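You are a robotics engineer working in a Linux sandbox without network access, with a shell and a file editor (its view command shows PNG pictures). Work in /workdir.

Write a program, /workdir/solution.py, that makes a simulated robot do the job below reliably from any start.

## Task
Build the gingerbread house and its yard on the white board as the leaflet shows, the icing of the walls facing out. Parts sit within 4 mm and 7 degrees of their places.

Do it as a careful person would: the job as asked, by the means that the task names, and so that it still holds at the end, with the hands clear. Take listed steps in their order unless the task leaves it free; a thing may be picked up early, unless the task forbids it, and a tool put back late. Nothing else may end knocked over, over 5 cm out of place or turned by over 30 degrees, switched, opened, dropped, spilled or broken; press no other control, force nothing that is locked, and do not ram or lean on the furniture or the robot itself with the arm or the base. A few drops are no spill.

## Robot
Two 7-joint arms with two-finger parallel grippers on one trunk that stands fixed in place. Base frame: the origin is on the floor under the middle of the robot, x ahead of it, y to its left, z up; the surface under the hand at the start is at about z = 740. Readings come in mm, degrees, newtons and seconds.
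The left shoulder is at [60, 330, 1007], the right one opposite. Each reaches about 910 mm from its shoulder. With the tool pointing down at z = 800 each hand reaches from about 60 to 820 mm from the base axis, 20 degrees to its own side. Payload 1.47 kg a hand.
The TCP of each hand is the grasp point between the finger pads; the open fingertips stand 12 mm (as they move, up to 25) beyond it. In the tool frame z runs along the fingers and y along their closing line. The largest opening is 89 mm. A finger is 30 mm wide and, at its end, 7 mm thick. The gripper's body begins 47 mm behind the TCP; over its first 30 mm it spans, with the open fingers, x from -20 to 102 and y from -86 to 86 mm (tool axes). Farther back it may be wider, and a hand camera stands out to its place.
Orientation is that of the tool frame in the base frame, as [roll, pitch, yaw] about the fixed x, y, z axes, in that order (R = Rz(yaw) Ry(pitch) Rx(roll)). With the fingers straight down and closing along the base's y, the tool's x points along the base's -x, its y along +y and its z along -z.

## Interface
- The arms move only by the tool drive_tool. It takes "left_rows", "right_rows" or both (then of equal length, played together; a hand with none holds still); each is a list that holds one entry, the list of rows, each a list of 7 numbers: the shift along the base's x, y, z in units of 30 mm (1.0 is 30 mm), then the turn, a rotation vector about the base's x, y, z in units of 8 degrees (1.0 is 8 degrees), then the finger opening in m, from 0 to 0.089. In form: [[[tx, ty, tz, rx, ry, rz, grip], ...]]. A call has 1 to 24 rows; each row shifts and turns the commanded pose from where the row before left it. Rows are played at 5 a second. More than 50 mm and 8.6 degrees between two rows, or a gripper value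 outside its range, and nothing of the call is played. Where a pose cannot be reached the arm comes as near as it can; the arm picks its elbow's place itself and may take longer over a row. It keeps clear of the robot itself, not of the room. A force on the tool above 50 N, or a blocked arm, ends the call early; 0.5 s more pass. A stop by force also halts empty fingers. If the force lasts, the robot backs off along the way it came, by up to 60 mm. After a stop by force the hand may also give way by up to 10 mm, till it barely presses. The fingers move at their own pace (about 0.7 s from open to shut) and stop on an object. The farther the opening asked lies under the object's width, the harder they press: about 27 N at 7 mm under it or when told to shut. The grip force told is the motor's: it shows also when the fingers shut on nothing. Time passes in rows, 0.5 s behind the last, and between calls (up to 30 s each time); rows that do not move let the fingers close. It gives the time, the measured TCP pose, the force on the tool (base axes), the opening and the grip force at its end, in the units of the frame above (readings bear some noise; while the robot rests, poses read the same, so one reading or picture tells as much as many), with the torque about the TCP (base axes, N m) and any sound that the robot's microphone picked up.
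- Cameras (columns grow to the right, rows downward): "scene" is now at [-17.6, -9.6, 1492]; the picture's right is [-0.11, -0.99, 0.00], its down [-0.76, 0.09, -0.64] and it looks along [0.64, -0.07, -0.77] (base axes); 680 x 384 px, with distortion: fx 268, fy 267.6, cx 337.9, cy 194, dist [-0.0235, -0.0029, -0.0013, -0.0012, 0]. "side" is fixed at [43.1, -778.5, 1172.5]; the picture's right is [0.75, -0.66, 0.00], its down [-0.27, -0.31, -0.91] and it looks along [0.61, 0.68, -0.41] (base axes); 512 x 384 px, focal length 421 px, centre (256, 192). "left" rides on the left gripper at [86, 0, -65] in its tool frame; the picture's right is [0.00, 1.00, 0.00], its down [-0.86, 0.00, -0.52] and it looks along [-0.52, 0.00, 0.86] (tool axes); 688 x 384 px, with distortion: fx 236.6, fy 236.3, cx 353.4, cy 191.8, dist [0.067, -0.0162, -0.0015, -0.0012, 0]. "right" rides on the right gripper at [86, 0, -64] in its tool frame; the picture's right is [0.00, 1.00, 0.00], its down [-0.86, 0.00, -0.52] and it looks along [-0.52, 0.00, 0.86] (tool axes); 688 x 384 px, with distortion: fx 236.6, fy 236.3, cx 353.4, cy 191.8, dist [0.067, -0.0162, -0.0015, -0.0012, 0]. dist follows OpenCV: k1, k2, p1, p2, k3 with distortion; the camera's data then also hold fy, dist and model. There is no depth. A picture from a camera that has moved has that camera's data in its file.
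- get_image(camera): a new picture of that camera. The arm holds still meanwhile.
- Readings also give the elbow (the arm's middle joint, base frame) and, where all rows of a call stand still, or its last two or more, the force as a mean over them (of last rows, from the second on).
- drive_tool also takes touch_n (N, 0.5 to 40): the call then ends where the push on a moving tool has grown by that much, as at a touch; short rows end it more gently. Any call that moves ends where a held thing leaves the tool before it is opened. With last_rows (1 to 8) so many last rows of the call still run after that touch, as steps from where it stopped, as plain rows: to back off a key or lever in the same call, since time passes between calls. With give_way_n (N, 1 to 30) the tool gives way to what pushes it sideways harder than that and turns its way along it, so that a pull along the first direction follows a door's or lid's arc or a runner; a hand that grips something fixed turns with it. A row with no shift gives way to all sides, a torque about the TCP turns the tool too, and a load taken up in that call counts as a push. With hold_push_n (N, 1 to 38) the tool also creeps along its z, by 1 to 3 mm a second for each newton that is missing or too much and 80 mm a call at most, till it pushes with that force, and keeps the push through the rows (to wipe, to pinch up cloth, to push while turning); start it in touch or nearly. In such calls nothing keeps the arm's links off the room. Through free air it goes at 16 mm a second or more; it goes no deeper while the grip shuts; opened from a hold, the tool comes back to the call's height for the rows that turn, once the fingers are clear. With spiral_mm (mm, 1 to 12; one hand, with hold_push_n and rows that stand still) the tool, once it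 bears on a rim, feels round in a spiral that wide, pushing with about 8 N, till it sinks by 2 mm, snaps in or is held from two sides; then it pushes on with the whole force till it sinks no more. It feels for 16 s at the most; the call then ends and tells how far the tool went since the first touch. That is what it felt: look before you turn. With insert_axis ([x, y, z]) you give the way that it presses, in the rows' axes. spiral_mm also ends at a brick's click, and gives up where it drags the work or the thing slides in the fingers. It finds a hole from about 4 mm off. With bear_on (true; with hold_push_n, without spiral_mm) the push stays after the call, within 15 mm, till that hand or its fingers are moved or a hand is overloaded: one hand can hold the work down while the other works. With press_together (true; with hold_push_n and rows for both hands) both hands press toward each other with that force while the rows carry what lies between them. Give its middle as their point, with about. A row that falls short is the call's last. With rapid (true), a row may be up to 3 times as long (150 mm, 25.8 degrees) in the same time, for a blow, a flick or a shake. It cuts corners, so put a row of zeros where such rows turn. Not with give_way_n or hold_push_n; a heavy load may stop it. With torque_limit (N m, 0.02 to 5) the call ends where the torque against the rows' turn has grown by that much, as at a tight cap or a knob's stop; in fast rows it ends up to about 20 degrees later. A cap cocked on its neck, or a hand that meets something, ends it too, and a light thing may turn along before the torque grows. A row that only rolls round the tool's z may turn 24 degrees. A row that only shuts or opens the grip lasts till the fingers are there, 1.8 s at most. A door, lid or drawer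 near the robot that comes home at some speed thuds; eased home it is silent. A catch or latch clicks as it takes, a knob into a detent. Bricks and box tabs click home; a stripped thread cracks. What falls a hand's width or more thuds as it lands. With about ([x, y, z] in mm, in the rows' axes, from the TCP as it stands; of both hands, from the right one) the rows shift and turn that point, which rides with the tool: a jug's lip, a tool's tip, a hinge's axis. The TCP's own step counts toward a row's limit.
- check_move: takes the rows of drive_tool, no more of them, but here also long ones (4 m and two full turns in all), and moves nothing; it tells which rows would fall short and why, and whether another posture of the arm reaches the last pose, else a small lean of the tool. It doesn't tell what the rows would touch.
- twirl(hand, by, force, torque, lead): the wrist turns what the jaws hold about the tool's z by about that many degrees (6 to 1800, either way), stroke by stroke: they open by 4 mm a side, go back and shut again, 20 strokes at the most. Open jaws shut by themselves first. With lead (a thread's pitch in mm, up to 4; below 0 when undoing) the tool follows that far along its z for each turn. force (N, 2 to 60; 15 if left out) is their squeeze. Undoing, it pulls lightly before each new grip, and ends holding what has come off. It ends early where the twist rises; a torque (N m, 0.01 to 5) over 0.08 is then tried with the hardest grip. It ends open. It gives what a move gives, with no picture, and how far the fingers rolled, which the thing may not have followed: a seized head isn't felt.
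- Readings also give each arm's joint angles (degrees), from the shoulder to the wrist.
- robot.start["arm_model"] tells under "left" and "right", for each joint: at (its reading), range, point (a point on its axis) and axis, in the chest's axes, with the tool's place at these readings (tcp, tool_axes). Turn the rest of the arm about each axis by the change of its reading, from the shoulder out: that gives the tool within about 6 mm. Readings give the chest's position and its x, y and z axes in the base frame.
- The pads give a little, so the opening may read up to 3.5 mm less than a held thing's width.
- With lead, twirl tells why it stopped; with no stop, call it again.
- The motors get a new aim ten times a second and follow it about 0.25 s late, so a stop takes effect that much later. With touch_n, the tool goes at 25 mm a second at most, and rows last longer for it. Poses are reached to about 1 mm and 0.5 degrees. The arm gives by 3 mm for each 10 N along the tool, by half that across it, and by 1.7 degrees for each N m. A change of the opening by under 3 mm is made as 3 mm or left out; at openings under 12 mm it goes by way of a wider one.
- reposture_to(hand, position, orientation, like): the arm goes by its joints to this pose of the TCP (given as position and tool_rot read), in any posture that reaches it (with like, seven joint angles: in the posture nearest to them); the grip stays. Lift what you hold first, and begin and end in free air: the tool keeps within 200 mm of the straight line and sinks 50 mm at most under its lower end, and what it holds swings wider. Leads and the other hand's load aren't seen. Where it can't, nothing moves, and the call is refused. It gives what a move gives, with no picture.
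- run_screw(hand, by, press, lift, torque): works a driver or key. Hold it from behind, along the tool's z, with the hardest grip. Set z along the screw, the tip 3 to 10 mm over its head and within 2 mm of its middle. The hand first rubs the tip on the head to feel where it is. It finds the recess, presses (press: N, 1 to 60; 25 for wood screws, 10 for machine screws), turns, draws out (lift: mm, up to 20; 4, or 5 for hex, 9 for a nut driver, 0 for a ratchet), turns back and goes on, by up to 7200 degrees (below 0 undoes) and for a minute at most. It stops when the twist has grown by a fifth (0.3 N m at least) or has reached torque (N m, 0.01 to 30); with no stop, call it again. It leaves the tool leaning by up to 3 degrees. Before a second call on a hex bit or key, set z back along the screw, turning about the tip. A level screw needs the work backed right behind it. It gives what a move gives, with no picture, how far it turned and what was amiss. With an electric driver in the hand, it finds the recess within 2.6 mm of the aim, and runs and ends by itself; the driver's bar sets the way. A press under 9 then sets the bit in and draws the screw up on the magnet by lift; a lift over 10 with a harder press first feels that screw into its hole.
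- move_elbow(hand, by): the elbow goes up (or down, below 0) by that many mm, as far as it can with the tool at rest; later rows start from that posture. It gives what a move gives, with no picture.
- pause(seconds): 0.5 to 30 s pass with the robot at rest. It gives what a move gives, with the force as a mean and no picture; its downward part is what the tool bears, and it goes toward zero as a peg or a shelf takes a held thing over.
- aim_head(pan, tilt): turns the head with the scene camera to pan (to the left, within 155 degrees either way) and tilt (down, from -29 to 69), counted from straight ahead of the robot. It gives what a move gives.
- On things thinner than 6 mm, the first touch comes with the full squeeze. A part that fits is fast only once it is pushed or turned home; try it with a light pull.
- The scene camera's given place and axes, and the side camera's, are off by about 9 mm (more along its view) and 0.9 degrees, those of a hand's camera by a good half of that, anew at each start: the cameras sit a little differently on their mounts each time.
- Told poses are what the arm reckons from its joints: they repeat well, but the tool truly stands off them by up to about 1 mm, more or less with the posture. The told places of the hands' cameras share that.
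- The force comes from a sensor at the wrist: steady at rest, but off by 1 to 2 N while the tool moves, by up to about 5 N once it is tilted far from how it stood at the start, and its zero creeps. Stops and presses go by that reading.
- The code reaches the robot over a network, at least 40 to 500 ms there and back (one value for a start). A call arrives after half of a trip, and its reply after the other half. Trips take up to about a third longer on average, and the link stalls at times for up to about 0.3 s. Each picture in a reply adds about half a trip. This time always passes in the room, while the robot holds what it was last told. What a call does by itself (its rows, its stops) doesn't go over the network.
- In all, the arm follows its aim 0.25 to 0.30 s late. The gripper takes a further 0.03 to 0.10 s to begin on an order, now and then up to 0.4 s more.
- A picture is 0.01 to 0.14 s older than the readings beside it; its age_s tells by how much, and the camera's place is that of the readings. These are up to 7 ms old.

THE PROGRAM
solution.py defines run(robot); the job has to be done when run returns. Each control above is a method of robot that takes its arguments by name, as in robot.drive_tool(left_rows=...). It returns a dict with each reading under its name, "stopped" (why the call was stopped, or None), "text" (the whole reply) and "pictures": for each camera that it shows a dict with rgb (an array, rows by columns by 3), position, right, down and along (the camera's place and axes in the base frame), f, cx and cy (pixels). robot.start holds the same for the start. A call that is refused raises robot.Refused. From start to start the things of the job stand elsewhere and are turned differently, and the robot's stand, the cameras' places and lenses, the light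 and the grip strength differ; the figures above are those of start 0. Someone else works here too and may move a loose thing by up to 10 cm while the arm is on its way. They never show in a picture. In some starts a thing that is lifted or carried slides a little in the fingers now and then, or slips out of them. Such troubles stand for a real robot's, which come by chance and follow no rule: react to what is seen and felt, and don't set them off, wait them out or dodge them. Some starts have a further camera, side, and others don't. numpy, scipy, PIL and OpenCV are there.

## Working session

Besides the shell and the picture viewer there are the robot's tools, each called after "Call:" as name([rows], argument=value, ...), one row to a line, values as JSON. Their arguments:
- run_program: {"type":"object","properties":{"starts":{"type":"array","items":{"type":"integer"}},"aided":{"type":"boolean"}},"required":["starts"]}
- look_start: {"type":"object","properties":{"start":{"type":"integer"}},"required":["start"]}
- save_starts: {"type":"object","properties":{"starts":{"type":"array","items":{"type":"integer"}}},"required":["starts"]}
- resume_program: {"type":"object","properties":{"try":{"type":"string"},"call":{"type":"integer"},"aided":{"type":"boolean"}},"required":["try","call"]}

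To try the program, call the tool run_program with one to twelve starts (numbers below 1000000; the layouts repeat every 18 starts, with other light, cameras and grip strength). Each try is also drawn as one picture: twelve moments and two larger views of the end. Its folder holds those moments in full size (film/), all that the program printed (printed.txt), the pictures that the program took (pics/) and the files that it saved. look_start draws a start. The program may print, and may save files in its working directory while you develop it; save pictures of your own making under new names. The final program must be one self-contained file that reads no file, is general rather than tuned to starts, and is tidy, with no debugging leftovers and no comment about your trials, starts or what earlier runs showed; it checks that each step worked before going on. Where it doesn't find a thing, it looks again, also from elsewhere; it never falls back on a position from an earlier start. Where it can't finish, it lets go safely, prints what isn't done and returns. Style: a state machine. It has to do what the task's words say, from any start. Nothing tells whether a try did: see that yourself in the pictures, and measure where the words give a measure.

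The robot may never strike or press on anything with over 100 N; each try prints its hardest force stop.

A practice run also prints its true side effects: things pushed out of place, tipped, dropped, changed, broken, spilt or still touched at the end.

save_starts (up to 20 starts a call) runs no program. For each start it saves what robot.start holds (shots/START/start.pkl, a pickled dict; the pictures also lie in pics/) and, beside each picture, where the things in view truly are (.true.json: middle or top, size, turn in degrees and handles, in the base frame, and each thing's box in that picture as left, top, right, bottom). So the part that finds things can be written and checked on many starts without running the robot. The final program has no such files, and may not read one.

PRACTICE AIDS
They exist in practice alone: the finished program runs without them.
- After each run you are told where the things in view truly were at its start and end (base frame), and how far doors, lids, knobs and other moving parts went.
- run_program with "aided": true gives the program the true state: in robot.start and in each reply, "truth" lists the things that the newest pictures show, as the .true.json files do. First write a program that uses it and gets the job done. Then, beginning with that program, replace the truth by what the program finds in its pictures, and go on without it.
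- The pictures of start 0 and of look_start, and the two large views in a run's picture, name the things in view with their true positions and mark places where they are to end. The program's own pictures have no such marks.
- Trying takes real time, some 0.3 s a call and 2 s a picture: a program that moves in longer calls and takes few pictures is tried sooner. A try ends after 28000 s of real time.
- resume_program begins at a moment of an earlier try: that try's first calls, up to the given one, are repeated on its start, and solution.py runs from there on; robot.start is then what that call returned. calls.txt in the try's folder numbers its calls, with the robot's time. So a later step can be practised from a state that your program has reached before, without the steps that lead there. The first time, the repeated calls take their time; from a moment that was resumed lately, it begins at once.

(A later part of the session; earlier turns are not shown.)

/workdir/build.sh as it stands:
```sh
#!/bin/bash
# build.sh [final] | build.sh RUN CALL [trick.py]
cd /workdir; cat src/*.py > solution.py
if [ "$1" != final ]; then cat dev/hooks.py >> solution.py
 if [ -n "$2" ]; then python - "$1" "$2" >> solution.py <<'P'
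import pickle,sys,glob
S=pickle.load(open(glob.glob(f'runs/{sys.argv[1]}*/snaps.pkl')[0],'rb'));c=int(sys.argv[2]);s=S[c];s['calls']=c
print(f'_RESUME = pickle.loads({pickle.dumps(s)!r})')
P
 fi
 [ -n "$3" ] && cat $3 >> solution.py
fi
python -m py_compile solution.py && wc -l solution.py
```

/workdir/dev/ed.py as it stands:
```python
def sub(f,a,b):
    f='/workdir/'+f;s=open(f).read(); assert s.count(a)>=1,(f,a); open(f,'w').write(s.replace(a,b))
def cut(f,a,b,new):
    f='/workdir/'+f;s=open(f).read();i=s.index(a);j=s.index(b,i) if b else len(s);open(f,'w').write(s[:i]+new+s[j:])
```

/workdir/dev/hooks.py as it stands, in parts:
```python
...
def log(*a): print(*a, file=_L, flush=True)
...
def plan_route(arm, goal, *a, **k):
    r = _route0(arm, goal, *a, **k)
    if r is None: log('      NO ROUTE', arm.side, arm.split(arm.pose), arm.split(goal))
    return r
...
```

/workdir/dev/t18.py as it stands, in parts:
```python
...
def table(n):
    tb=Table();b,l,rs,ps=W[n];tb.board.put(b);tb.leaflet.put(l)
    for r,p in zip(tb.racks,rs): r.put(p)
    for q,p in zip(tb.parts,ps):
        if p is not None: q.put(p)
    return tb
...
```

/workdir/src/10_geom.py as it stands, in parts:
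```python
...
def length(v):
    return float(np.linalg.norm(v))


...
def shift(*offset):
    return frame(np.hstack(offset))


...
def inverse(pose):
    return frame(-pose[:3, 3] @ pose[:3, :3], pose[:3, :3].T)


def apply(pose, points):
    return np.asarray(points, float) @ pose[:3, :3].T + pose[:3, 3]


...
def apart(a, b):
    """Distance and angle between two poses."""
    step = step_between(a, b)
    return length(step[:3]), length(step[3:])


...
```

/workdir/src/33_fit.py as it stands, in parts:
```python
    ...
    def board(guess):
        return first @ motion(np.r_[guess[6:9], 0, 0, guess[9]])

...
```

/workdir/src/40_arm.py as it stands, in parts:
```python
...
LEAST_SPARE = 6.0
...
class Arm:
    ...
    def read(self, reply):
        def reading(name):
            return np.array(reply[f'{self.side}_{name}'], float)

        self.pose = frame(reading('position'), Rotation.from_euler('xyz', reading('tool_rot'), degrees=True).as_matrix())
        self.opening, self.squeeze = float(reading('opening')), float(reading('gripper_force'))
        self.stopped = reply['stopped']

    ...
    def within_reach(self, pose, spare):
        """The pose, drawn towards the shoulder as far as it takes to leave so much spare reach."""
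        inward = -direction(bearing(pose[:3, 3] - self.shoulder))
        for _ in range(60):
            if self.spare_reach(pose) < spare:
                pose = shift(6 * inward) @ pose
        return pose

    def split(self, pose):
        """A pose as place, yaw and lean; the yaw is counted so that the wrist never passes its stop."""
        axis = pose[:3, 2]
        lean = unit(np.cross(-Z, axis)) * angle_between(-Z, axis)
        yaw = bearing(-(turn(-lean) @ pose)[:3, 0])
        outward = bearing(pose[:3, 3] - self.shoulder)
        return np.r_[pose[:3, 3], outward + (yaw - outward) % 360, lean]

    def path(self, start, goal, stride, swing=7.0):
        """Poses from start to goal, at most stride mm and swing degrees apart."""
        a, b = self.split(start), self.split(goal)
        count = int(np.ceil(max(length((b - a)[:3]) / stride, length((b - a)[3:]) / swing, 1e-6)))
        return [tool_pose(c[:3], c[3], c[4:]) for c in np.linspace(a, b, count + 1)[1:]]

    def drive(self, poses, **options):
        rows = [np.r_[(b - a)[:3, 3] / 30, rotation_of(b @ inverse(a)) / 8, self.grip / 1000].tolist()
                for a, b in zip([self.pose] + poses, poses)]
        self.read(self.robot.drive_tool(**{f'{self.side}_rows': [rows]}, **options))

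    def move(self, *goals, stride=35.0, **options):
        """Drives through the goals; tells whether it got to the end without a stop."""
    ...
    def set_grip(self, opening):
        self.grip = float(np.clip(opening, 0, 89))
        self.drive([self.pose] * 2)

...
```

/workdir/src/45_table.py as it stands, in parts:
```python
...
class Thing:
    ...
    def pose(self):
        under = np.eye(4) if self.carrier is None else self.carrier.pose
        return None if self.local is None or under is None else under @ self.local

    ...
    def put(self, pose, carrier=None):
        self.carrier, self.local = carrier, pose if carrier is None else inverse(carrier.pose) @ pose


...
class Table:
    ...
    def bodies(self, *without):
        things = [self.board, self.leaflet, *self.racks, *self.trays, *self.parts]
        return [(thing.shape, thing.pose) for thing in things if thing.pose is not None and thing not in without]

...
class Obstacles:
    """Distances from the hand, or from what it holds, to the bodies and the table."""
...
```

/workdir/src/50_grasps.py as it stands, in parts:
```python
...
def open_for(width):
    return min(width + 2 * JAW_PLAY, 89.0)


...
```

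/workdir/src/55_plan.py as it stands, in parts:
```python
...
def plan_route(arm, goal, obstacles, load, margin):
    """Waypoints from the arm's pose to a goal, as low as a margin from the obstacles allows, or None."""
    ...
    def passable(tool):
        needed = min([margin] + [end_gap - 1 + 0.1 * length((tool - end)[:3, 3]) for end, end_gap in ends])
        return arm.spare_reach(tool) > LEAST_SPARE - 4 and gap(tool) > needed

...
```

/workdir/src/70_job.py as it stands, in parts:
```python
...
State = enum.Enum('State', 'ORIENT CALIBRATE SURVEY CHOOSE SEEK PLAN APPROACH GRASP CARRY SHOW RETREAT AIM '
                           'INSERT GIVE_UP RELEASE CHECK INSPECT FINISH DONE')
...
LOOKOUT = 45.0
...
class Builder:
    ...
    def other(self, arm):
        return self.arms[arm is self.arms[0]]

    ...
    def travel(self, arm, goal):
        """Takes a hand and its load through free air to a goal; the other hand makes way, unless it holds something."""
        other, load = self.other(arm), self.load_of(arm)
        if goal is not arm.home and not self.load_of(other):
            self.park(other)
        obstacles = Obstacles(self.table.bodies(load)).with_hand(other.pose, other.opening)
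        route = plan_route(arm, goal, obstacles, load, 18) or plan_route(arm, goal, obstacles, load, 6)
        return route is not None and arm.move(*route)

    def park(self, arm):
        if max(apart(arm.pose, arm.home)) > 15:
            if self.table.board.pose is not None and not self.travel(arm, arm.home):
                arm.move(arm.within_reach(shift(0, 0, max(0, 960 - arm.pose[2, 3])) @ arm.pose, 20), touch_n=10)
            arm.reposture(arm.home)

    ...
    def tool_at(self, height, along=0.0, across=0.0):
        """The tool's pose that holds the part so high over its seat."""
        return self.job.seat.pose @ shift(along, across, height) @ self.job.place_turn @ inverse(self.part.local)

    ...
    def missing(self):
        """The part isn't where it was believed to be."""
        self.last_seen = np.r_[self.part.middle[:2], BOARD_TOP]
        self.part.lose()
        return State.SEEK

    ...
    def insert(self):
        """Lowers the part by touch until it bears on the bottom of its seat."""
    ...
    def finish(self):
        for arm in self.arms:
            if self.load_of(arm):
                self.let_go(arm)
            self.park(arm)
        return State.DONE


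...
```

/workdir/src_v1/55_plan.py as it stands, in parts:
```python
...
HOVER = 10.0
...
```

```bash
cd /workdir; ./sm 019; grep -v "^    fit\|reg " runs/019_start54/log.txt | cut -c1-170 | head -120
```

```text
== 019_start54

#133 left wall: L2.6 c SEEK
#159 left wall: L20.2>the other hand c
#175 left wall: R4.1 c a i(1)
#205 right wall: L4.7 SEEK
#224 right wall: R4.4 c SEEK
#252 right wall: R2.8 c nr nr RETREAT nr nr c nr nr RETREAT nr nr c nr nr RETREAT nr nr c nr nr GIVE_UP c nr nr RETREAT nr nr c nr nr RETREAT nr nr c nr nr RETREAT nr nr c nr nr GIVE_UP stop mf SEEK
#288 right wall: R2.9 c nr nr RETREAT nr nr c nr nr RETREAT nr nr c nr nr RETREAT nr nr c nr nr GIVE_UP c nr nr RETREAT nr nr c nr nr RETREAT nr nr c nr nr RETREAT nr nr c nr nr GIVE_UP stop mf SEEK
#325 right wall: R5.8 c a i(-0) FINISH END 877s calls 356 pics 77 cpu 146 mem 350
0s #133 PLAN left wall
    left cost 2.6 w7 to left wall grasp [ 3.2  0.  75.4] [-0.3  0.  -0.9] cam [-0.9  0.   0.3] cpu 1.0
0s #133 APPROACH 
    seen wall v[0] s0.83 c0.92 n88 [-0.1  0.  -0.  -0.2 -0.   0.4] err[-0.2 -0.6 -0. ] tilt 0/0
390s #135 GRASP 
      grip 0.0 -> 6.0 26.6 N F [-0.2  0.2  0. ]
    learn wall v[1] s0.76 c0.71 n102 [-0.6  0.1  0.   0.   0.5  0.1] err[-0.4 -0.1  0.1] tilt 0/0
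399s #141 CARRY 
      grip 0.0 -> 0.0 22.4 N F [-0.3  0.1  0.2]
    DROPPED at [-240.3   31.6  154.2]
404s #144 SEEK left wall
    search rack v[2] s0.82 c0.93 n231 [ 630.5 -118.9  758.9] 
    search rack v[2] s0.81 c0.32 n141 [715.1 253.3 764.2] 
    search rack v[2] s0.72 c0.25 n270 [ 663.3 -434.   761. ] 
    search rack v[3, 4, 5] s0.78 c0.98 n1046 [ 631.2 -119.7  757.8] 
    search rack v[3, 4, 5] s0.65 c0.15 n879 [717.  251.4 760.4] 
    search wall v[2, 3, 4, 5] s0.66 c0.78 n114 [684.7 196.5 737.7] err[ -0.8   4.1 -11.4] tilt 1/12
    search wall v[2, 3, 4, 5] s0.84 c0.92 n344 [898.1 159.6 741.5] err[ 0.5 -1.4 -0.8] tilt 90/90
    search wall v[2, 3, 4, 5] s0.88 c0.88 n299 [685.5 193.8 749.7] err[ 0.8 -0.6  0.2] tilt 11/12
    search wall v[6, 7, 8] s0.12 c0.85 n549 [860.5 149.6 729.3] err[ 3.7  7.3 20. ] tilt 1/90
    search wall v[6, 7, 8] s0.92 c0.98 n517 [897.5 159.7 742.3] err[-0.3  0.6 -0.3] tilt 90/90
    search wall v[6, 7, 8] s0.93 c0.98 n517 [897.5 159.7 742.2] err[ 0.3 -0.6 -0.3] tilt 90/90
441s #159 PLAN left wall
    left cost 20.2 w68 to the other hand grasp [-25.5  20.5  34. ] [ 0.9 -0.5  0. ] cam [ 0.5  0.9 -0. ] cpu 8.9
441s #159 APPROACH 
    meas wall v[9] s0.80 c0.96 n183 err[ 0.2  0.5 -0.5] tilt 90/90 | -0.00 [-0.1 -0.  -0.1  0.  -0.  -0. ] 
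460s #161 GRASP 
      grip 63.0 -> 65.3 7.2 N F [-0.1  0.3  0.1]
    learn wall v[10] s0.92 c0.98 n142 [ 1.  -1.5  0.1  0.  -0.1  0.1] err[ 0.1 -0.5  1.2] tilt 90/90
473s #172 CARRY 
    meas wall v[11] s0.93 c0.98 n142 err[-0.1 -0.4  1.1] tilt 90/90 | -0.00 [ 0.  -0.2 -0.   0.   0.   0.2] 
    meas wall v[12] s0.92 c0.97 n142 err[ 0.3 -0.9  0.4] tilt 45/44 | +0.00 [ 1.  -1.7  0.2  0.  -0.5  0.2] 
478s #175 PLAN left wall
    right cost 4.1 w7 to left wall grasp [ 8.9  0.  67.7] [ 0.  0. -1.] cam [-1.  0.  0.] cpu 0.2
478s #175 APPROACH 
    meas wall v[14, 13] s0.87 c0.98 n265 err[ 0.2 -0.7  0.4] tilt 45/44 | -0.06 [-0.   0.3  0.  -0.3  0.1 -0.4] 
482s #178 GRASP 
      grip 0.0 -> 6.0 27.0 N F [-0.6 -0.2  1.2]
      grip 80.0 -> 80.1 0.1 N F [0.3 0.6 0.3]
    learn wall v[15] s0.82 c0.84 n143 [-0.9 -0.  -1.4 -0.1  0.1  0.1] err[-1.   0.3  0.6] tilt 45/44
494s #186 CARRY 
    meas wall v[16] s0.82 c0.83 n143 err[-0.5  0.2  0.1] tilt 45/44 | -0.06 [-0.7  0.  -0.7 -0.  -2.8 -0. ] 
503s #191 AIM 
    meas wall v[18] s0.83 c0.81 n143 err[ 0.4  0.2 -0.4] tilt 0/0 | -0.01 [ 0.3 -0.  -0.  -0.  -0.1 -0. ] 
506s #193 INSERT 
      push 3.5 [-0.6 -0.1  0.9  0.   0.   0.2] op 6.0 touch
520s #202 RELEASE 
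      grip 19.0 -> 18.7 0.0 N F [-0.4 -0.1 -0.5]
524s #204 CHECK 
    meas wall v[19] s0.74 c0.99 n83 err[ 2.1 -0.7 -0.1] tilt 0/0 | +0.03 [  4.4   0.4   1.2   0.3 -13.4   0.1] 
524s #205 PLAN right wall
    left cost 4.7 w7 to right wall grasp [-1.8  0.  83. ] [ 0.5  0.  -0.9] cam [0.9 0.  0.5] cpu 0.1
524s #205 APPROACH 
    seen wall v[20] s0.45 c0.77 n88 [ 0.   0.  -0.  -0.2  0.  -0.6] err[1.2 5.7 0. ] tilt 0/12
534s #209 SEEK right wall
    search rack v[21] s0.81 c0.92 n237 [ 628.9 -118.7  760.5] 
    search rack v[21] s0.82 c0.19 n134 [723.  255.7 756.3] 
    search rack v[21] s0.72 c0.25 n269 [ 663.  -433.3  761.3] 
    search rack v[22, 23, 24] s0.67 c0.14 n948 [717.5 251.3 759.9] 
    sight wall v[21, 22, 23, 24] s0.29 c0.03 n268 [-0.  -0.2 -0.   0.6  0.6 -1.2] err[-122.     1.7   -1.4] tilt 1/12
    sight wall v[21, 22, 23, 24] s0.34 c0.56 n446 [-0.2  4.   1.   5.1  0.  -0.9] err[1.5 5.8 0.3] tilt 5/12
    sight wall v[21, 22, 23, 24] s0.29 c0.03 n268 [ 0.   0.2 -0.1 -0.6 -0.6 -1.2] err[122.   -1.7  -1.4] tilt 1/12
    sight wall v[21, 22, 23, 24] s0.34 c0.56 n446 [ 0.2 -4.   0.9 -5.1  0.  -0.9] err[-1.4 -5.8  0.3] tilt 5/12
    search wall v[21, 22, 23, 24] s0.47 c0.69 n370 [682.6 197.9 742.6] err[-2.3  1.8 -6.5] tilt 1/12
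    search wall v[21, 22, 23, 24] s0.54 c0.66 n422 [620.7 278.1 752. ] err[-78.5  64.8   4.9] tilt 2/12
    search wall v[21, 22, 23, 24] s0.86 c0.89 n239 [685.9 193.5 749.5] err[-1.   0.4 -0.1] tilt 11/12
    search wall v[21, 22, 23, 24] s0.86 c0.89 n243 [685.9 193.2 749.4] err[ 1.1 -0.4 -0.2] tilt 11/12
    sight wall v[25, 26, 27] s0.32 c0.07 n450 [ 0.7  1.2 -0.6  1.5 -0.1 -1.4] err[ 2.3  5.1 -0.8] tilt 2/12
    sight wall v[25, 26, 27] s0.32 c0.07 n449 [-0.6 -1.1 -0.6 -1.5  0.  -1.5] err[-2.3 -5.1 -0.8] tilt 2/12
    search wall v[25, 26, 27] s0.45 c0.59 n296 [682.2 194.9 735.7] err[  0.4   2.  -13.3] tilt 1/12
    search wall v[25, 26, 27] s0.44 c0.70 n293 [683.  193.4 726.5] err[ -1.1  -2.9 -22.5] tilt 1/12
    search wall v[25, 26, 27] s0.88 c0.97 n267 [686.6 195.  748.7] err[-0.2  0.3 -1. ] tilt 12/12
    search wall v[25, 26, 27] s0.88 c0.97 n268 [686.5 194.6 748.6] err[-0.3  0.3 -1. ] tilt 12/12
576s #224 PLAN right wall
    right cost 4.4 w7 to right wall grasp [-1.8  0.  83. ] [ 0.5  0.  -0.9] cam [0.9 0.  0.5] cpu 0.2
576s #224 APPROACH 
    meas wall v[28] s0.75 c0.98 n88 err[ 0.6  0.3 -1. ] tilt 12/12 | -0.00 [ 0.8 -0.1 -0.  -0.   0.  -0. ] 
594s #228 GRASP 
      grip 0.0 -> 6.0 27.1 N F [-0.3 -0.3 -1.1]
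    learn wall v[29] s0.78 c0.67 n86 [ 0.3 -0.1  0.6 -0.   0.1  0. ] err[ 0.9 -0.4 -0.3] tilt 12/11
603s #234 CARRY 
      grip 0.0 -> 0.0 23.1 N F [-0.1 -0.1 -0.3]
    DROPPED at [ 47.   39.6 153.3]
609s #237 SEEK right wall
    search rack v[30] s0.75 c0.90 n238 [ 627.1 -118.4  763.1] 
    search rack v[30] s0.86 c0.17 n135 [717.7 253.5 761.3] 
    search rack v[30] s0.72 c0.26 n269 [ 664.7 -434.6  759.2] 
    search rack v[31, 32, 33] s0.59 c0.88 n2266 [ 631.3 -119.2  758.2] 
    sight wall v[30, 31, 32, 33] s0.33 c0.10 n297 [ 1.3 -0.6 -1.6  0.6 -1.   0.7] err[  2.3 -28.7 -12. ] tilt 1/0
    search wall v[30, 31, 32, 33] s0.45 c0.82 n242 [ 734.3 -138.9  756.4] err[-27.7  61.5  -1.6] tilt 1/0
    search wall v[30, 31, 32, 33] s0.45 c0.99 n124 [ 726.8 -138.5  751.6] err[-24.8  55.7  -4.8] tilt 2/0
    search wall v[30, 31, 32, 33] s0.57 c0.71 n132 [ 714.2 -136.8  751.9] err[-10.9  52.8   3.1] tilt 11/0
    search wall v[30, 31, 32, 33] s0.81 c0.87 n311 [ 666.3 -142.3  757. ] err[-0.3 -0.1 -1. ] tilt 1/0
    sight wall v[34, 35, 36] s0.31 c0.11 n270 [-1.2  0.6 -0.9 -1.7  0.1 -0.6] err[  1.3 -25.5 -12.4] tilt 2/0
    search wall v[34, 35, 36] s0.81 c0.92 n357 [ 666.5 -141.7  758. ] err[ 0.4 -0.  -0. ] tilt 0/0
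    search wall v[34, 35, 36] s0.81 c0.92 n357 [ 666.5 -141.7  758. ] err[ 0.4 -0.1 -0. ] tilt 0/0
    search wall v[34, 35, 36] s0.44 c0.91 n332 [ 624.1 -128.1  767.8] err[ -9.6 -48.1  19.3] tilt 12/0
    search wall v[34, 35, 36] s0.78 c0.41 n364 [ 665.1 -162.9  760.8] err[ -0.1 -10.3  -2.2] tilt 18/0
649s #252 PLAN right wall
    right cost 2.8 w7 to right wall grasp [ 0.   0.  50.7] [ 0.  0. -1.] cam [1. 0. 0.] cpu 0.1
649s #252 APPROACH 
    meas wall v[37] s0.72 c1.00 n73 err[ 0.6 -0.1 -0. ] tilt 0/0 | -0.00 [ 0.2 -0.1 -0.   0.  -0.   0.5] 
667s #255 GRASP 
      grip 0.0 -> 6.0 27.2 N F [-0.6 -0.2 -0.6]
    learn wall v[38] s0.76 c0.69 n39 [ 0.   0.   0.6 -0.  -0.  -0. ] err[0.5 0.1 1.3] tilt 0/0
677s #261 CARRY 
    meas wall v[39] s0.79 c0.90 n71 err[ 1.1 -0.2  1. ] tilt 0/0 | -0.31 [  4.5   0.    6.2   0.  -18.7  -0. ] 
      NO ROUTE right [ 666.5 -141.8  827.1  355.9    0.1   -0.2    0. ] [ 666.2 -169.6  928.9  174.2    0.     0.2   -0. ]
      NO ROUTE right [ 666.5 -141.8  827.1  355.9    0.1   -0.2    0. ] [ 666.2 -169.6  928.9  174.2    0.     0.2   -0. ]
677s #262 RETREAT 
      NO ROUTE right [ 666.5 -141.8  827.1  355.9    0.1   -0.2    0. ] [ 380. -400. 1000.  180.    0.   -0.    0.]
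      NO ROUTE right [ 666.5 -141.8  827.1  355.9    0.1   -0.2    0. ] [ 380. -400. 1000.  180.    0.   -0.    0.]
677s #262 CARRY 
    meas wall v[40] s0.79 c0.89 n71 err[ 1.1 -0.2  2. ] tilt 0/0 | -0.20 [ -2.6  -0.    3.8   0.  -18.7  -0. ] 
      NO ROUTE right [ 666.5 -141.8  827.1  355.9    0.1   -0.2    0. ] [ 666.2 -169.6  928.9  174.2    0.     0.2   -0. ]
      NO ROUTE right [ 666.5 -141.8  827.1  355.9    0.1   -0.2    0. ] [ 666.2 -169.6  928.9  174.2    0.     0.2   -0. ]
677s #263 RETREAT 
      NO ROUTE right [ 666.5 -141.8  827.1  355.9    0.1   -0.2    0. ] [ 380. -400. 1000.  180.    0.   -0.    0.]
      NO ROUTE right [ 666.5 -141.8  827.1  355.9    0.1   -0.2    0. ] [ 380. -400. 1000.  180.    0.   -0.    0.]
677s #263 CARRY 
```

```bash
cd /workdir; python - <<'E'
import sys;sys.path.insert(0,'dev')
from ed import *
f='src/55_plan.py'
sub(f,'''        needed = min([margin] + [end_gap - 1 + 0.1 * length((tool - end)[:3, 3]) for end, end_gap in ends])
''','''        needed = min([margin] + [end_gap - 1 + 0.15 * (length((tool - end)[:2, 3]) + apart(tool, end)[1]) for end, end_gap in ends])
''')
f='src/70_job.py'
sub(f,'''        route = plan_route(arm, goal, obstacles, load, 18) or plan_route(arm, goal, obstacles, load, 6)
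        return route is not None and arm.move(*route)
''','''        for margin, care in ((18, {}), (6, {'stride': 20}), (1.5, {'stride': 5, 'touch_n': 6})):
            route = plan_route(arm, goal, obstacles, load, margin)
            if route:
                return arm.move(*route, **care)
        return False
''')
f='dev/hooks.py'
sub(f,"if r is None: log(","if r is None and a[-1] < 3: log(")
E
cat > dev/dropall.py <<'E'

_DROPPED=set()
def _TRICK(b, name):
    k=b.table.parts.index(b.part) if b.part else -1
    if name=='finish' and b.part and not b.part.done and not b.tries['inspect',None] and k not in _SKIPPED:
        log('    GAVE UP Error',b.part.name);b.finish();_SKIPPED.add(k)
        if b.part.pose is None: b.part.put(shift(2000,0,740))
        b.part.seat=b.part.goal;b.early=[p for p in b.early if p is not b.part];return State.CHOOSE
    if name=='inspect' and _SKIPPED: return State.FINISH
    if name=='carry' and k not in _DROPPED:
        _DROPPED.add(k);arm=b.job.arm;rng=np.random.default_rng(int(abs(b.table.board.pose[0,3])*1000)+k)
        if rng.random()>_P(k): return
        look=arm.within_reach(shift(Z * LOOKOUT) @ b.tool_at(b.job.seat.entry + HOVER), LEAST_SPARE + 4)
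        b.park(b.other(arm))
        route=plan_route(arm,look,Obstacles(b.table.bodies(b.part)),b.part,18) or [look]
        poses=[p for a,c in zip([arm.pose]+route,route) for p in arm.path(a,c,35)]
        n=max(1,int(len(poses)*min(1,rng.random()*1.25)))
        if n>2: arm.move(*poses[:n-2])
        g=arm.grip;arm.grip=open_for(b.job.width)+10;arm.drive(poses[max(0,n-2):n+1]);arm.set_grip(g)
        log('    SOUND DROPPED at'+str(apply(inverse(b.table.board.pose),b.part.middle).round().astype(int).tolist()).replace(' ',''));return b.missing()
_SKIPPED=set()
_P=lambda k: .5
E
./build.sh "" "" dev/dropall.py
```

```text
2220 solution.py
```

Call:
run_program(starts=[73,79,87,74], aided=true)

```text
start 73: the program ran to its end; ended at 348 s after 137 calls; force stops 0; side effects: none; picture: runs/020_start73/film.png
truly, at the start (base frame, mm): snow board middle [606.0, -99.0, 749.0], turned -91.0 degrees; window gable middle [685.0, 371.0, 802.0], turned -92.0 degrees; door gable middle [680.0, 247.0, 802.0], turned -92.0 degrees; gingerbread wall middle [637.0, 373.0, 783.0], turned -92.0 degrees; gingerbread roof middle [542.0, 405.0, 758.0], turned 93.0 degrees; tree lower half middle [615.0, -345.0, 781.0], turned -90.0 degrees; tree upper half middle [660.0, -345.0, 783.0], turned -90.0 degrees; biscuit fence middle [570.0, -345.0, 769.0], turned -90.0 degrees; candy cane middle [646.0, -277.0, 782.0], turned 0.0 degrees; gingerbread wall middle [632.0, 249.0, 783.0], turned -92.0 degrees; gingerbread roof middle [500.0, 273.0, 758.0], turned -138.0 degrees; tree lower half middle [615.0, -425.0, 781.0], turned -90.0 degrees; tree upper half middle [660.0, -425.0, 783.0], turned -90.0 degrees; biscuit fence middle [570.0, -425.0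, 769.0], turned -90.0 degrees; candy cane middle [646.0, -493.0, 782.0], turned 0.0 degrees; biscuit chimney middle [417.0, -18.0, 762.0], turned -1.0 degrees
truly, at the end (base frame, mm): snow board middle [606.0, -99.0, 749.0], turned -91.0 degrees; window gable middle [693.0, 148.0, 755.0], turned -167.0 degrees; door gable middle [602.0, -99.0, 801.0], turned -91.0 degrees; gingerbread wall middle [637.0, 373.0, 783.0], turned -92.0 degrees; gingerbread roof middle [542.0, 405.0, 758.0], turned 93.0 degrees; tree lower half middle [615.0, -345.0, 781.0], turned -90.0 degrees; tree upper half middle [660.0, -345.0, 783.0], turned -90.0 degrees; biscuit fence middle [570.0, -345.0, 769.0], turned -90.0 degrees; candy cane middle [646.0, -277.0, 782.0], turned 0.0 degrees; gingerbread wall middle [632.0, 249.0, 783.0], turned -92.0 degrees; gingerbread roof middle [500.0, 273.0, 758.0], turned -138.0 degrees; tree lower half middle [615.0, -425.0, 781.0], turned -90.0 degrees; tree upper half middle [660.0, -425.0, 783.0], turned -90.0 degrees; biscuit fence middle [570.0, -425.0, 769.0], turned -90.0 degrees; candy cane middle [646.0, -493.0, 782.0], turned 0.0 degrees; biscuit chimney middle [417.0, -18.0, 762.0], turned -1.0 degrees
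k)
                                         ~~~~~~~~^^
  File "solution.py", line 2170, in g
    r = _TRICK(self, name) or f(self)
        ~~~~~~^^^^^^^^^^^^
  File "solution.py", line 2204, in _TRICK
    log('    GAVE UP Error',b.part.name);b.finish();_SKIPPED.add(k)
                                         ~~~~~~~~^^
  File "solution.py", line 2168, in g
    if name != 'choose': log(f"{_G['t']:.0f}s #{_G['calls']} {name.upper()}", getattr(self.part, 'name', '') if name in ('plan', 'seek') else '')
                         ~~~^^^^^^^^^^^^^^^^^^^^^^^^^^^^^^^^^^^^^^^^^^^^^^^^^^^^^^^^^^^^^^^^^^^^^^^^^^^^^^^^^^^^^^^^^^^^^^^^^^^^^^^^^^^^^^^^^^^^^
RecursionError: maximum recursion depth exceeded

start 79: the program ran to its end; ended at 2088 s after 895 calls; force stops 1, the hardest at 50 N; side effects: none; picture: runs/020_start79/film.png
truly, at the start (base frame, mm): snow board middle [577.0, -12.0, 749.0], turned -89.0 degrees; window gable middle [692.0, 497.0, 802.0], turned -63.0 degrees; door gable middle [749.0, 387.0, 802.0], turned -63.0 degrees; gingerbread wall middle [649.0, 475.0, 783.0], turned -63.0 degrees; gingerbread roof middle [538.0, 417.0, 758.0], turned -63.0 degrees; tree lower half middle [615.0, -295.0, 781.0], turned -90.0 degrees; tree upper half middle [660.0, -295.0, 783.0], turned -90.0 degrees; biscuit fence middle [570.0, -295.0, 769.0], turned -90.0 degrees; candy cane middle [646.0, -227.0, 782.0], turned 0.0 degrees; gingerbread wall middle [707.0, 365.0, 783.0], turned -63.0 degrees; gingerbread roof middle [595.0, 307.0, 758.0], turned -63.0 degrees; tree lower half middle [615.0, -375.0, 781.0], turned -90.0 degrees; tree upper half middle [660.0, -375.0, 783.0], turned -90.0 degrees; biscuit fence middle [570.0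, -375.0, 769.0], turned -90.0 degrees; candy cane middle [646.0, -443.0, 782.0], turned 0.0 degrees; biscuit chimney middle [489.0, -399.0, 767.0], turned -146.0 degrees
truly, at the end (base frame, mm): snow board middle [577.0, -12.0, 749.0], turned -89.0 degrees; window gable middle [663.0, -10.0, 800.0], turned 92.0 degrees; door gable middle [573.0, -12.0, 800.0], turned -89.0 degrees; gingerbread wall middle [615.0, 35.0, 781.0], turned -179.0 degrees; gingerbread roof middle [616.0, 30.0, 842.0], turned 91.0 degrees; tree lower half middle [508.0, -107.0, 779.0], turned -89.0 degrees; tree upper half middle [503.0, 79.0, 793.0], turned -179.0 degrees; biscuit fence middle [614.0, 98.0, 768.0], turned 1.0 degrees; candy cane middle [531.0, -58.0, 782.0], turned -89.0 degrees; gingerbread wall middle [618.0, -59.0, 781.0], turned 2.0 degrees; gingerbread roof middle [618.0, -52.0, 842.0], turned -89.0 degrees; tree lower half middle [503.0, 78.0, 779.0], turned 91.0 degrees; tree upper half middle [509.0, -107.0, 793.0], turned 9.0 degrees; biscuit fence middle [619.0, -121.0, 768.0], turned -178.0 degrees; candy cane middle [630.0, -306.0, 763.0], turned -128.0 degrees; biscuit chimney middle [617.0, -11.0, 875.0], turned -89.0 degrees
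k)
                                         ~~~~~~~~^^
  File "solution.py", line 2170, in g
    r = _TRICK(self, name) or f(self)
        ~~~~~~^^^^^^^^^^^^
  File "solution.py", line 2204, in _TRICK
    log('    GAVE UP Error',b.part.name);b.finish();_SKIPPED.add(k)
                                         ~~~~~~~~^^
  File "solution.py", line 2168, in g
    if name != 'choose': log(f"{_G['t']:.0f}s #{_G['calls']} {name.upper()}", getattr(self.part, 'name', '') if name in ('plan', 'seek') else '')
                         ~~~^^^^^^^^^^^^^^^^^^^^^^^^^^^^^^^^^^^^^^^^^^^^^^^^^^^^^^^^^^^^^^^^^^^^^^^^^^^^^^^^^^^^^^^^^^^^^^^^^^^^^^^^^^^^^^^^^^^^^
RecursionError: maximum recursion depth exceeded

start 87: the program ran to its end; ended at 379 s after 139 calls; force stops 0; side effects: none; picture: runs/020_start87/film.png
truly, at the start (base frame, mm): snow board middle [722.0, 45.0, 749.0], turned -108.0 degrees; window gable middle [817.0, 418.0, 802.0], turned -108.0 degrees; door gable middle [778.0, 301.0, 802.0], turned -108.0 degrees; gingerbread wall middle [771.0, 434.0, 783.0], turned -108.0 degrees; gingerbread roof middle [648.0, 473.0, 758.0], turned 117.0 degrees; tree lower half middle [715.0, -245.0, 781.0], turned -90.0 degrees; tree upper half middle [760.0, -245.0, 783.0], turned -90.0 degrees; biscuit fence middle [670.0, -245.0, 769.0], turned -90.0 degrees; candy cane middle [746.0, -177.0, 782.0], turned 0.0 degrees; gingerbread wall middle [732.0, 316.0, 783.0], turned -108.0 degrees; gingerbread roof middle [613.0, 356.0, 758.0], turned -108.0 degrees; tree lower half middle [715.0, -325.0, 781.0], turned -90.0 degrees; tree upper half middle [760.0, -325.0, 783.0], turned -90.0 degrees; biscuit fence middle [670.0, -325.0, 769.0],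 turned -90.0 degrees; candy cane middle [746.0, -393.0, 782.0], turned 0.0 degrees; biscuit chimney middle [525.0, -9.0, 762.0], turned 158.0 degrees
truly, at the end (base frame, mm): snow board middle [722.0, 45.0, 749.0], turned -108.0 degrees; window gable middle [869.0, 402.0, 754.0], turned -107.0 degrees; door gable middle [717.0, 47.0, 801.0], turned -108.0 degrees; gingerbread wall middle [771.0, 434.0, 783.0], turned -108.0 degrees; gingerbread roof middle [648.0, 473.0, 758.0], turned 117.0 degrees; tree lower half middle [715.0, -245.0, 781.0], turned -90.0 degrees; tree upper half middle [760.0, -245.0, 783.0], turned -90.0 degrees; biscuit fence middle [670.0, -245.0, 769.0], turned -90.0 degrees; candy cane middle [746.0, -177.0, 782.0], turned 0.0 degrees; gingerbread wall middle [732.0, 316.0, 783.0], turned -108.0 degrees; gingerbread roof middle [613.0, 356.0, 758.0], turned -108.0 degrees; tree lower half middle [715.0, -325.0, 781.0], turned -90.0 degrees; tree upper half middle [760.0, -325.0, 783.0], turned -90.0 degrees; biscuit fence middle [670.0, -325.0, 769.0], turned -90.0 degrees; candy cane middle [746.0, -393.0, 782.0], turned 0.0 degrees; biscuit chimney middle [525.0, -9.0, 762.0], turned 158.0 degrees
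k)
                                         ~~~~~~~~^^
  File "solution.py", line 2170, in g
    r = _TRICK(self, name) or f(self)
        ~~~~~~^^^^^^^^^^^^
  File "solution.py", line 2204, in _TRICK
    log('    GAVE UP Error',b.part.name);b.finish();_SKIPPED.add(k)
                                         ~~~~~~~~^^
  File "solution.py", line 2168, in g
    if name != 'choose': log(f"{_G['t']:.0f}s #{_G['calls']} {name.upper()}", getattr(self.part, 'name', '') if name in ('plan', 'seek') else '')
                         ~~~^^^^^^^^^^^^^^^^^^^^^^^^^^^^^^^^^^^^^^^^^^^^^^^^^^^^^^^^^^^^^^^^^^^^^^^^^^^^^^^^^^^^^^^^^^^^^^^^^^^^^^^^^^^^^^^^^^^^^
RecursionError: maximum recursion depth exceeded

start 74: the program ran to its end; ended at 2856 s after 1765 calls; force stops 0; side effects: none; picture: runs/020_start74/film.png
truly, at the start (base frame, mm): snow board middle [590.0, 12.0, 749.0], turned -86.0 degrees; window gable middle [706.0, 417.0, 802.0], turned -105.0 degrees; door gable middle [673.0, 297.0, 802.0], turned -105.0 degrees; gingerbread wall middle [659.0, 430.0, 783.0], turned -105.0 degrees; gingerbread roof middle [552.0, 452.0, 758.0], turned -103.0 degrees; tree lower half middle [615.0, -245.0, 781.0], turned -90.0 degrees; tree upper half middle [660.0, -245.0, 783.0], turned -90.0 degrees; biscuit fence middle [570.0, -245.0, 769.0], turned -90.0 degrees; candy cane middle [646.0, -177.0, 782.0], turned 0.0 degrees; gingerbread wall middle [627.0, 310.0, 783.0], turned -105.0 degrees; gingerbread roof middle [505.0, 344.0, 758.0], turned -105.0 degrees; tree lower half middle [615.0, -325.0, 781.0], turned -90.0 degrees; tree upper half middle [660.0, -325.0, 783.0], turned -90.0 degrees; biscuit fence middle [570.0, -325.0, 769.0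], turned -90.0 degrees; candy cane middle [646.0, -393.0, 782.0], turned 0.0 degrees; biscuit chimney middle [740.0, -340.0, 762.0], turned 153.0 degrees
truly, at the end (base frame, mm): snow board middle [590.0, 11.0, 749.0], turned -86.0 degrees; window gable middle [683.0, 17.0, 800.0], turned 94.0 degrees; door gable middle [578.0, 9.0, 800.0], turned -86.0 degrees; gingerbread wall middle [628.0, 56.0, 781.0], turned -176.0 degrees; gingerbread roof middle [649.0, 86.0, 799.0], turned 98.0 degrees; tree lower half middle [615.0, -245.0, 781.0], turned -90.0 degrees; tree upper half middle [660.0, -245.0, 783.0], turned -90.0 degrees; biscuit fence middle [570.0, -245.0, 769.0], turned -90.0 degrees; candy cane middle [646.0, -177.0, 782.0], turned 0.0 degrees; gingerbread wall middle [634.0, -32.0, 781.0], turned 4.0 degrees; gingerbread roof middle [505.0, 344.0, 758.0], turned -105.0 degrees; tree lower half middle [615.0, -325.0, 781.0], turned -90.0 degrees; tree upper half middle [660.0, -325.0, 783.0], turned -90.0 degrees; biscuit fence middle [570.0, -325.0, 769.0], turned -90.0 degrees; candy cane middle [646.0, -393.0, 782.0], turned 0.0 degrees; biscuit chimney middle [740.0, -340.0, 762.0], turned 153.0 degrees
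k)
                                         ~~~~~~~~^^
  File "solution.py", line 2170, in g
    r = _TRICK(self, name) or f(self)
        ~~~~~~^^^^^^^^^^^^
  File "solution.py", line 2204, in _TRICK
    log('    GAVE UP Error',b.part.name);b.finish();_SKIPPED.add(k)
                                         ~~~~~~~~^^
  File "solution.py", line 2168, in g
    if name != 'choose': log(f"{_G['t']:.0f}s #{_G['calls']} {name.upper()}", getattr(self.part, 'name', '') if name in ('plan', 'seek') else '')
                         ~~~^^^^^^^^^^^^^^^^^^^^^^^^^^^^^^^^^^^^^^^^^^^^^^^^^^^^^^^^^^^^^^^^^^^^^^^^^^^^^^^^^^^^^^^^^^^^^^^^^^^^^^^^^^^^^^^^^^^^^
RecursionError: maximum recursion depth exceeded
```

```bash
cd /workdir; sed -i "s/b.finish();_SKIPPED.add(k)/_SKIPPED.add(k);b.finish()/" dev/dropall.py; ./sm 020 | sed 's/ GAVE UP Error[^G]*//g; s/\( FINISH\)\+/ FINISH/g' | cut -c1-230 | uniq | awk '{k=$2$3$4; c[k]++; if (c[k]<7 || $1=="==") print; if ($1=="==") delete c}' | head -120
```

```text
== 020_start73
 ORIENT CALIBRATE SURVEY mf
#89 door gable: L1.7 c a i(0)
#110 window gable: L3.5 c at[-267,73,135] SEEK
#137 window gable: L3.5 FINISHGAVE UP Error window gable FINISHGAVE UP Error window gable FINISHGAVE UP Error window gable FINISHGAVE UP Error window gable FINISHGAVE UP Error window gable FINISHGAVE UP Error window gable FINISHGA
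== 020_start74
 ORIENT CALIBRATE SURVEY
#88 door gable: L1.5 c a i(-0)
#109 window gable: L1.6 c a i(-0)
#134 left wall: L1.2 c thud at[-199,64,154] SEEK
#164 left wall: R10.7>the other hand c
#181 left wall: L2.3 c a i(0)
#215 right wall: L1.7 SEEK
#232 right wall: L1.8 c at[47,40,154] SEEK
#258 right wall: R11.4>the other hand Tap[1>2] c
#271 right wall: L2.8 c a i(-1)
#302 left roof: L7.2 c a i(11)(10) a i(11)(10) a i(10)(9) a i(10)(8) a i(9)(9) a i(8)(8) a i(8)(7) a i(8)(7) a i(8)(7) a i(8)(7) a i(8)(7) a i(8)(7) GIVE_UP c a i(-4)
#408 left roof: L7.8 c a i(11)(11) a i(11)(10) a i(10)(10) a i(10)(9) a i(10)(10) a i(10)(9) a i(9)(9) a i(9)(8) a i(9)(7) a i(8)(7) a i(8)(7) a i(8)(7) GIVE_UP c a i(-3)
#526 left roof: L9.3 c a i(11)(10) a i(11)(10) a i(10)(9) a i(10)(9) a i(9)(9) a i(8)(8) a i(8)(8) a i(9)(8) a i(9)(7) a i(9)(7) a i(8)(7) a i(9)(8) GIVE_UP c a i(-2)
#640 left roof: L9.6 c a i(11)(10) a i(11)(10) a i(11)(10) a i(10)(9) a i(10)(10) a i(9)(8) a i(9)(9) a i(9)(8) a i(9)(8) a i(9)(8) a i(9)(8) a i(9)(8) GIVE_UP c a i(-2)
#753 left roof: L10.1 c a i(11)(10) a i(11)(10) a i(10)(9) a i(10)(9) a i(10)(9) a i(9)(9) a i(10)(8) a i(10)(9) a i(10)(9) a i(10)(9) a i(10)(9) a i(10)(9) GIVE_UP c a i(-1)
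#864 left roof: L10.7 c a i(11)(10) a i(11)(10) a i(10)(10) a i(10)(9) a i(10)(9) a i(10)(9) a i(9)(8) a i(10)(9) a i(10)(9) a i(9)(9) a i(10)(8) a i(9)(8) GIVE_UP c a i(-1)
#974 left roof: L10.9 c a i(11)(11) a i(11)(10) a i(10)(10) a i(10)(9) a i(9)(9) a i(10)(10) a i(9)(8) a i(9)(8) a i(8)(8) a i(9)(8) a i(9)(8) a i(9)(8) GIVE_UP c a i(-3)
#1083 left roof: L11.4 c a i(12)(10) a i(11)(11) a i(10)(10) a i(10)(9) a i(10)(10) a i(10)(9) a i(9)(8) a i(9)(8) a i(8)(8) a i(8)(8) a i(8)(7) a i(8)(7) GIVE_UP c a i(-3)
#1196 left roof: L12.3 c a i(11)(10) a i(10)(10) a i(10)(9) a i(10)(8) a i(9)(9) a i(10)(9) a i(10)(9) a i(10)(9) a i(10)(9) a i(10)(9) a i(10)(9) a i(10)(9) GIVE_UP c a i(-2)
#1303 left roof: L12.9 c a i(11)(9) a i(10)(9) a i(10)(9) a i(10)(8) a i(10)(9) a i(10)(9) a i(10)(9) a i(9)(8) a i(9)(8) a i(9)(8) a i(9)(9) a i(9)(8) GIVE_UP c a i(-1)
#1410 left roof: L12.9 c a i(11)(10) a i(11)(10) a i(10)(10) a i(10)(8) a i(9)(8) a i(9)(8) a i(8)(8) a i(8)(8) a i(9)(7) a i(9)(8) a i(8)(7) a i(8)(8) GIVE_UP c a i(-3)
#1525 left roof: L14.3 c a i(11)(10) a i(11)(10) a i(10)(9) a i(10)(9) a i(10)(8) a i(9)(8) a i(10)(9) a i(9)(8) a i(10)(8) a i(10)(9) a i(10)(9) a i(10)(9) GIVE_UP c a i(-1)
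#1635 left roof: L14.5 c a i(11)(11) a i(11)(11) a i(10)(10) a i(10)(10) a i(10)(10) a i(9)(8) a i(9)(8) a i(8)(-3!) SEEK FINISHGAVE UP Error left roof FINISHGAVE UP Error left roof FINISHGAVE UP Error left roof FINISHGAVE UP Erro
== 020_start79
 ORIENT CALIBRATE SURVEY
#88 purple gumdrop: L19.2>a free spot c a i(-0)
#111 door gable: L1.6 c a i(0)
#133 window gable: L1.9 c a i(0)
#154 left wall: L1.5 c a i(0)
#179 right wall: L1.5 c a i(0)
#204 left roof: L7.8 c thud at[-51,39,147] SEEK
#231 left roof: L5.9 c a i(-2)
#252 right roof: L8.0 c thud at[-11,37,171] SEEK
#278 right roof: R6.8 c a i(-0)
#302 chimney: R1.8 c a i(0)
#325 left fence: R2.8 c thud at[113,11,196] SEEK
#353 left fence: L12.1>the other hand c
#369 left fence: R3.6 c a i(1)
#394 right fence: R2.7 c thud at[110,40,102] SEEK
#420 right fence: R11.9>the other hand c
#431 right fence: L3.7 c a i(1)
#454 left lower tree half: R1.4 c at[228,-5,89] SEEK
#482 left lower tree half: R1.5 c a i(12)(4)
#509 right lower tree half: R1.4 SEEK
#527 right lower tree half: R1.5 c a i(1)
#549 left upper tree half: R3.7 c at[-39,-51,167] SEEK
#579 left upper tree half: R17.5>the other hand c
#592 left upper tree half: L5.7 c a i(24)(23)(23) SHOW c a i(24)(24)(24) a i(1) Tch[0>2]
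#649 right upper tree half: R3.7 c a i(0)
#679 left candy cane: R3.0 c a i(-0)
#699 right candy cane: R3.6 c at[209,1,116] SEEK
#768 right candy cane: R3.8 Tap[166>160] SEEK
#791 right candy cane: R12.5>the other hand stop SEEK
#821 right candy cane: R4.3 c a i(12)(12) SHOW c a i(1)
#853 red gumdrop: R8.0 c thud at[-32,-92,65] SEEK
#895 red gumdrop: R8.0 FINISHGAVE UP Error red gumdrop FINISHGAVE UP Error red gumdrop FINISHGAVE UP Error red gumdrop FINISHGAVE UP Error red gumdrop FINISHGAVE UP Error red gumdrop FINISHGAVE UP Error red gumdrop FINISHGAVE UP E
== 020_start87
 ORIENT CALIBRATE SURVEY
#88 door gable: L16.0 c a i(0)
#110 window gable: L13.3>the other hand c at[-340,-49,157] SEEK
#139 window gable: L13.3>the other hand FINISHGAVE UP Error window gable FINISHGAVE UP Error window gable FINISHGAVE UP Error window gable FINISHGAVE UP Error window gable FINISHGAVE UP Error window gable FINISHGAVE UP Error windo
```

```bash
cd /workdir; for r in runs/020*; do python - $r <<'E'
import sys
f=sys.argv[1]+'/log.txt';L=open(f).read().split('\n');i=next(i for i,l in enumerate(L) if 'GAVE UP' in l);open(f,'w').write('\n'.join(L[:i+1])+'\n')
E
done; cat dev/rv.py; cat lg; echo; sed -n '/DROPPED/,$p' runs/020_start73/log.txt | cut -c1-150; sed -n '/DROPPED/,$p' runs/020_start87/log.txt | cut -c1-150 | tail -12
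```

```text
from lib import *
NM={'board':BOARD,'gable':GABLE,'wall':WALL,'roof':ROOF,'chimney':CHIMNEY,'fence':FENCE,'lower':LOWER_TREE,'upper':UPPER_TREE,'cane':CANE,'leaflet':LEAFLET,'hrack':HOUSE_RACK,'yrack':YARD_RACK,**{c.name.lower():s for c,s in GUMDROPS.items()}}
def rec(d):
    d=glob.glob(f'/workdir/runs/{d}*')[0] if not d.startswith('/') else d
    return pickle.load(open(d+'/rec.pkl','rb'))
def pic(r): return {**r['pic'],'rgb':cv2.imdecode(r['pic']['rgb'],1)}
def vw(r): return View(pic(r),r['pose'] if 'pose' in r else told_camera(r['pic'])@r['correction'],r['white'],r['tool'],r['opening'])
def show(r,scale=1.4,label='',crop=None,only=None):
    v=vw(r);items=[(NM[n],p) for n,p in r['fits'] if n in NM and (only is None or n in only)]
    return draw(v,items,scale,gain=1.15,flip=r['tool'] is not None,label=label+' '+r['state']+' '+r['part'],crop=crop)
def terr(r,shape,pose):
    c=[t for t in r['truth'] or [] if SH.get(t['name']) is shape]
    if not c: return np.full(3,np.nan)
    m=apply(pose,shape.middle);t=min(c,key=lambda t:length(m-t['centre']));return (m-t['centre'])@pose[:3,:3]
if __name__=='__main__':
    R=rec(sys.argv[1]);ids=list(map(int,sys.argv[2:]))
    sheet([show(R[i],1.4 if len(ids)<7 else .93,str(i)) for i in ids],2 if len(ids)<7 else 3)
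#!/bin/bash
# lg RUN [from-regex] [lines]  : compact log
grep -v "fit board\|search\|sight\|fit rack" /workdir/runs/$1/log.txt | cut -c1-${W:-160} | sed -n "/${2:-.}/,\$p" | head -${3:-9999}

    SOUND DROPPED at[-267,73,135]
307s #122 SEEK window gable
    search rack v[47] s0.81 c0.91 n200 [603.4 -99.2 761.4] 
    fit board v[47] s0.83 c0.00 n144 [ 0.4  2.7  0.   0.  -0.   0.1] err[0.7 0.1 0. ] tilt 0/0
    search rack v[47] s0.67 c0.43 n135 [657.6 305.9 763.9] 
    fit rack v[47] s0.71 c0.00 n135 [-0.9  0.4  0.  -0.  -0.   1.1] 
    search rack v[47] s0.71 c0.21 n252 [ 608.6 -382.1  765.5] 
    fit rack v[47] s0.72 c0.00 n249 [ 1.8  3.6  0.   0.  -0.   0.3] 
    search rack v[48, 49, 50] s0.66 c0.23 n872 [657.7 308.8 762.4] 
    fit rack v[48, 49, 50] s0.64 c0.00 n829 [-0.9  0.4 -0.  -0.  -0.  -0.1] 
    sight gable v[47, 48, 49, 50] s0.36 c0.08 n543 [-2.4 -0.6  1.7 -0.6  1.6  0.1] err[-100.4  -18.1   46.3] tilt 2/102
    sight gable v[47, 48, 49, 50] s0.24 c0.03 n290 [-0.4 -1.4  0.5 -1.8  0.1  0.6] err[-222.7  -16.8   46.9] tilt 2/102
    sight gable v[47, 48, 49, 50] s0.35 c0.08 n538 [ 2.4  0.5  1.7  0.5 -1.6  0.2] err[100.4  17.9  46.2] tilt 2/102
    sight gable v[47, 48, 49, 50] s0.25 c0.03 n290 [ 0.4  1.3  0.5  1.8 -0.1  0.5] err[222.7  16.9  47. ] tilt 2/102
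    search gable v[47, 48, 49, 50] s0.27 c0.64 n635 [681.  165.2 737.6] err[ 5.8 20.2 36.1] tilt 0/102
    search gable v[47, 48, 49, 50] s0.72 c0.75 n666 [681.5 200.9 758.3] err[ 0.2 -2.6 -0.7] tilt 96/102
    search gable v[47, 48, 49, 50] s0.83 c0.77 n735 [680.8 199.4 765.3] err[-0.1 -1.2 -0.3] tilt 102/102
    search gable v[47, 48, 49, 50] s0.50 c0.02 n491 [700.8 253.5 765.8] err[-106.1    6.2   53.9] tilt 17/102
      reg window gable None [692.8 148.5 753.8] [0.04, 0.98, -0.21]
      reg window gable None [692.8 148.5 753.8] [-0.04, -0.98, -0.21]
    search gable v[51, 52, 53] s0.18 c0.69 n618 [682.6 170.8 730.5] err[ -8.2 -23.8  29.2] tilt 0/102
    search gable v[51, 52, 53] s0.75 c0.79 n610 [681.  200.5 762.6] err[ 0.1  0.8 -0.8] tilt 99/102
    search gable v[51, 52, 53] s0.78 c0.81 n712 [680.9 198.9 766.5] err[-0.2 -0.5 -0.1] tilt 103/102
      reg window gable None [692.7 148.9 754.3] [-0.03, -0.99, -0.15]
348s #137 PLAN window gable
    left cost 3.5 w7.0 to window gable grasp [ 2.8  0.  69.1] [-0.5  0.  -0.9] cam [-0.9  0.   0.5] cpu 8.2
348s #137 FINISH 
    GAVE UP Error window gable
    sight gable v[51, 52, 53] s0.27 c0.27 n508 [-1.3 -0.5  1.  -0.4  0.9  1.4] err[ -1.1 -54.7  49.1] tilt 1/102
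    sight gable v[51, 52, 53] s0.27 c0.27 n507 [ 1.3  0.5  1.   0.4 -0.9  1.4] err[ 1.1 54.8 49.1] tilt 1/102
    search gable v[51, 52, 53] s0.26 c0.74 n603 [854.9 408.  731.1] err[12.4  8.9 30.6] tilt 1/102
    search gable v[51, 52, 53] s0.77 c0.83 n743 [819.5 417.2 762.8] err[-0.5 -0.5  1. ] tilt 100/102
    search gable v[51, 52, 53] s0.82 c0.83 n744 [819.5 416.9 764.7] err[-0.5 -0.1  0.7] tilt 102/102
    search gable v[51, 52, 53] s0.28 c0.83 n596 [815.  417.8 733.5] err[ -0.4 -47.2  16.6] tilt 18/102
      reg window gable None [869.7 401.3 753.3] [-0.0, 0.98, -0.18]
      reg window gable None [869.7 401.3 753.3] [0.0, -0.98, -0.18]
379s #139 PLAN window gable
    left cost 13.3 w7.0 to the other hand grasp [19.1  0.  85.1] [-0.6  0.  -0.8] cam [ 0.8  0.  -0.6] cpu 4.6
379s #139 FINISH 
    GAVE UP Error window gable
```

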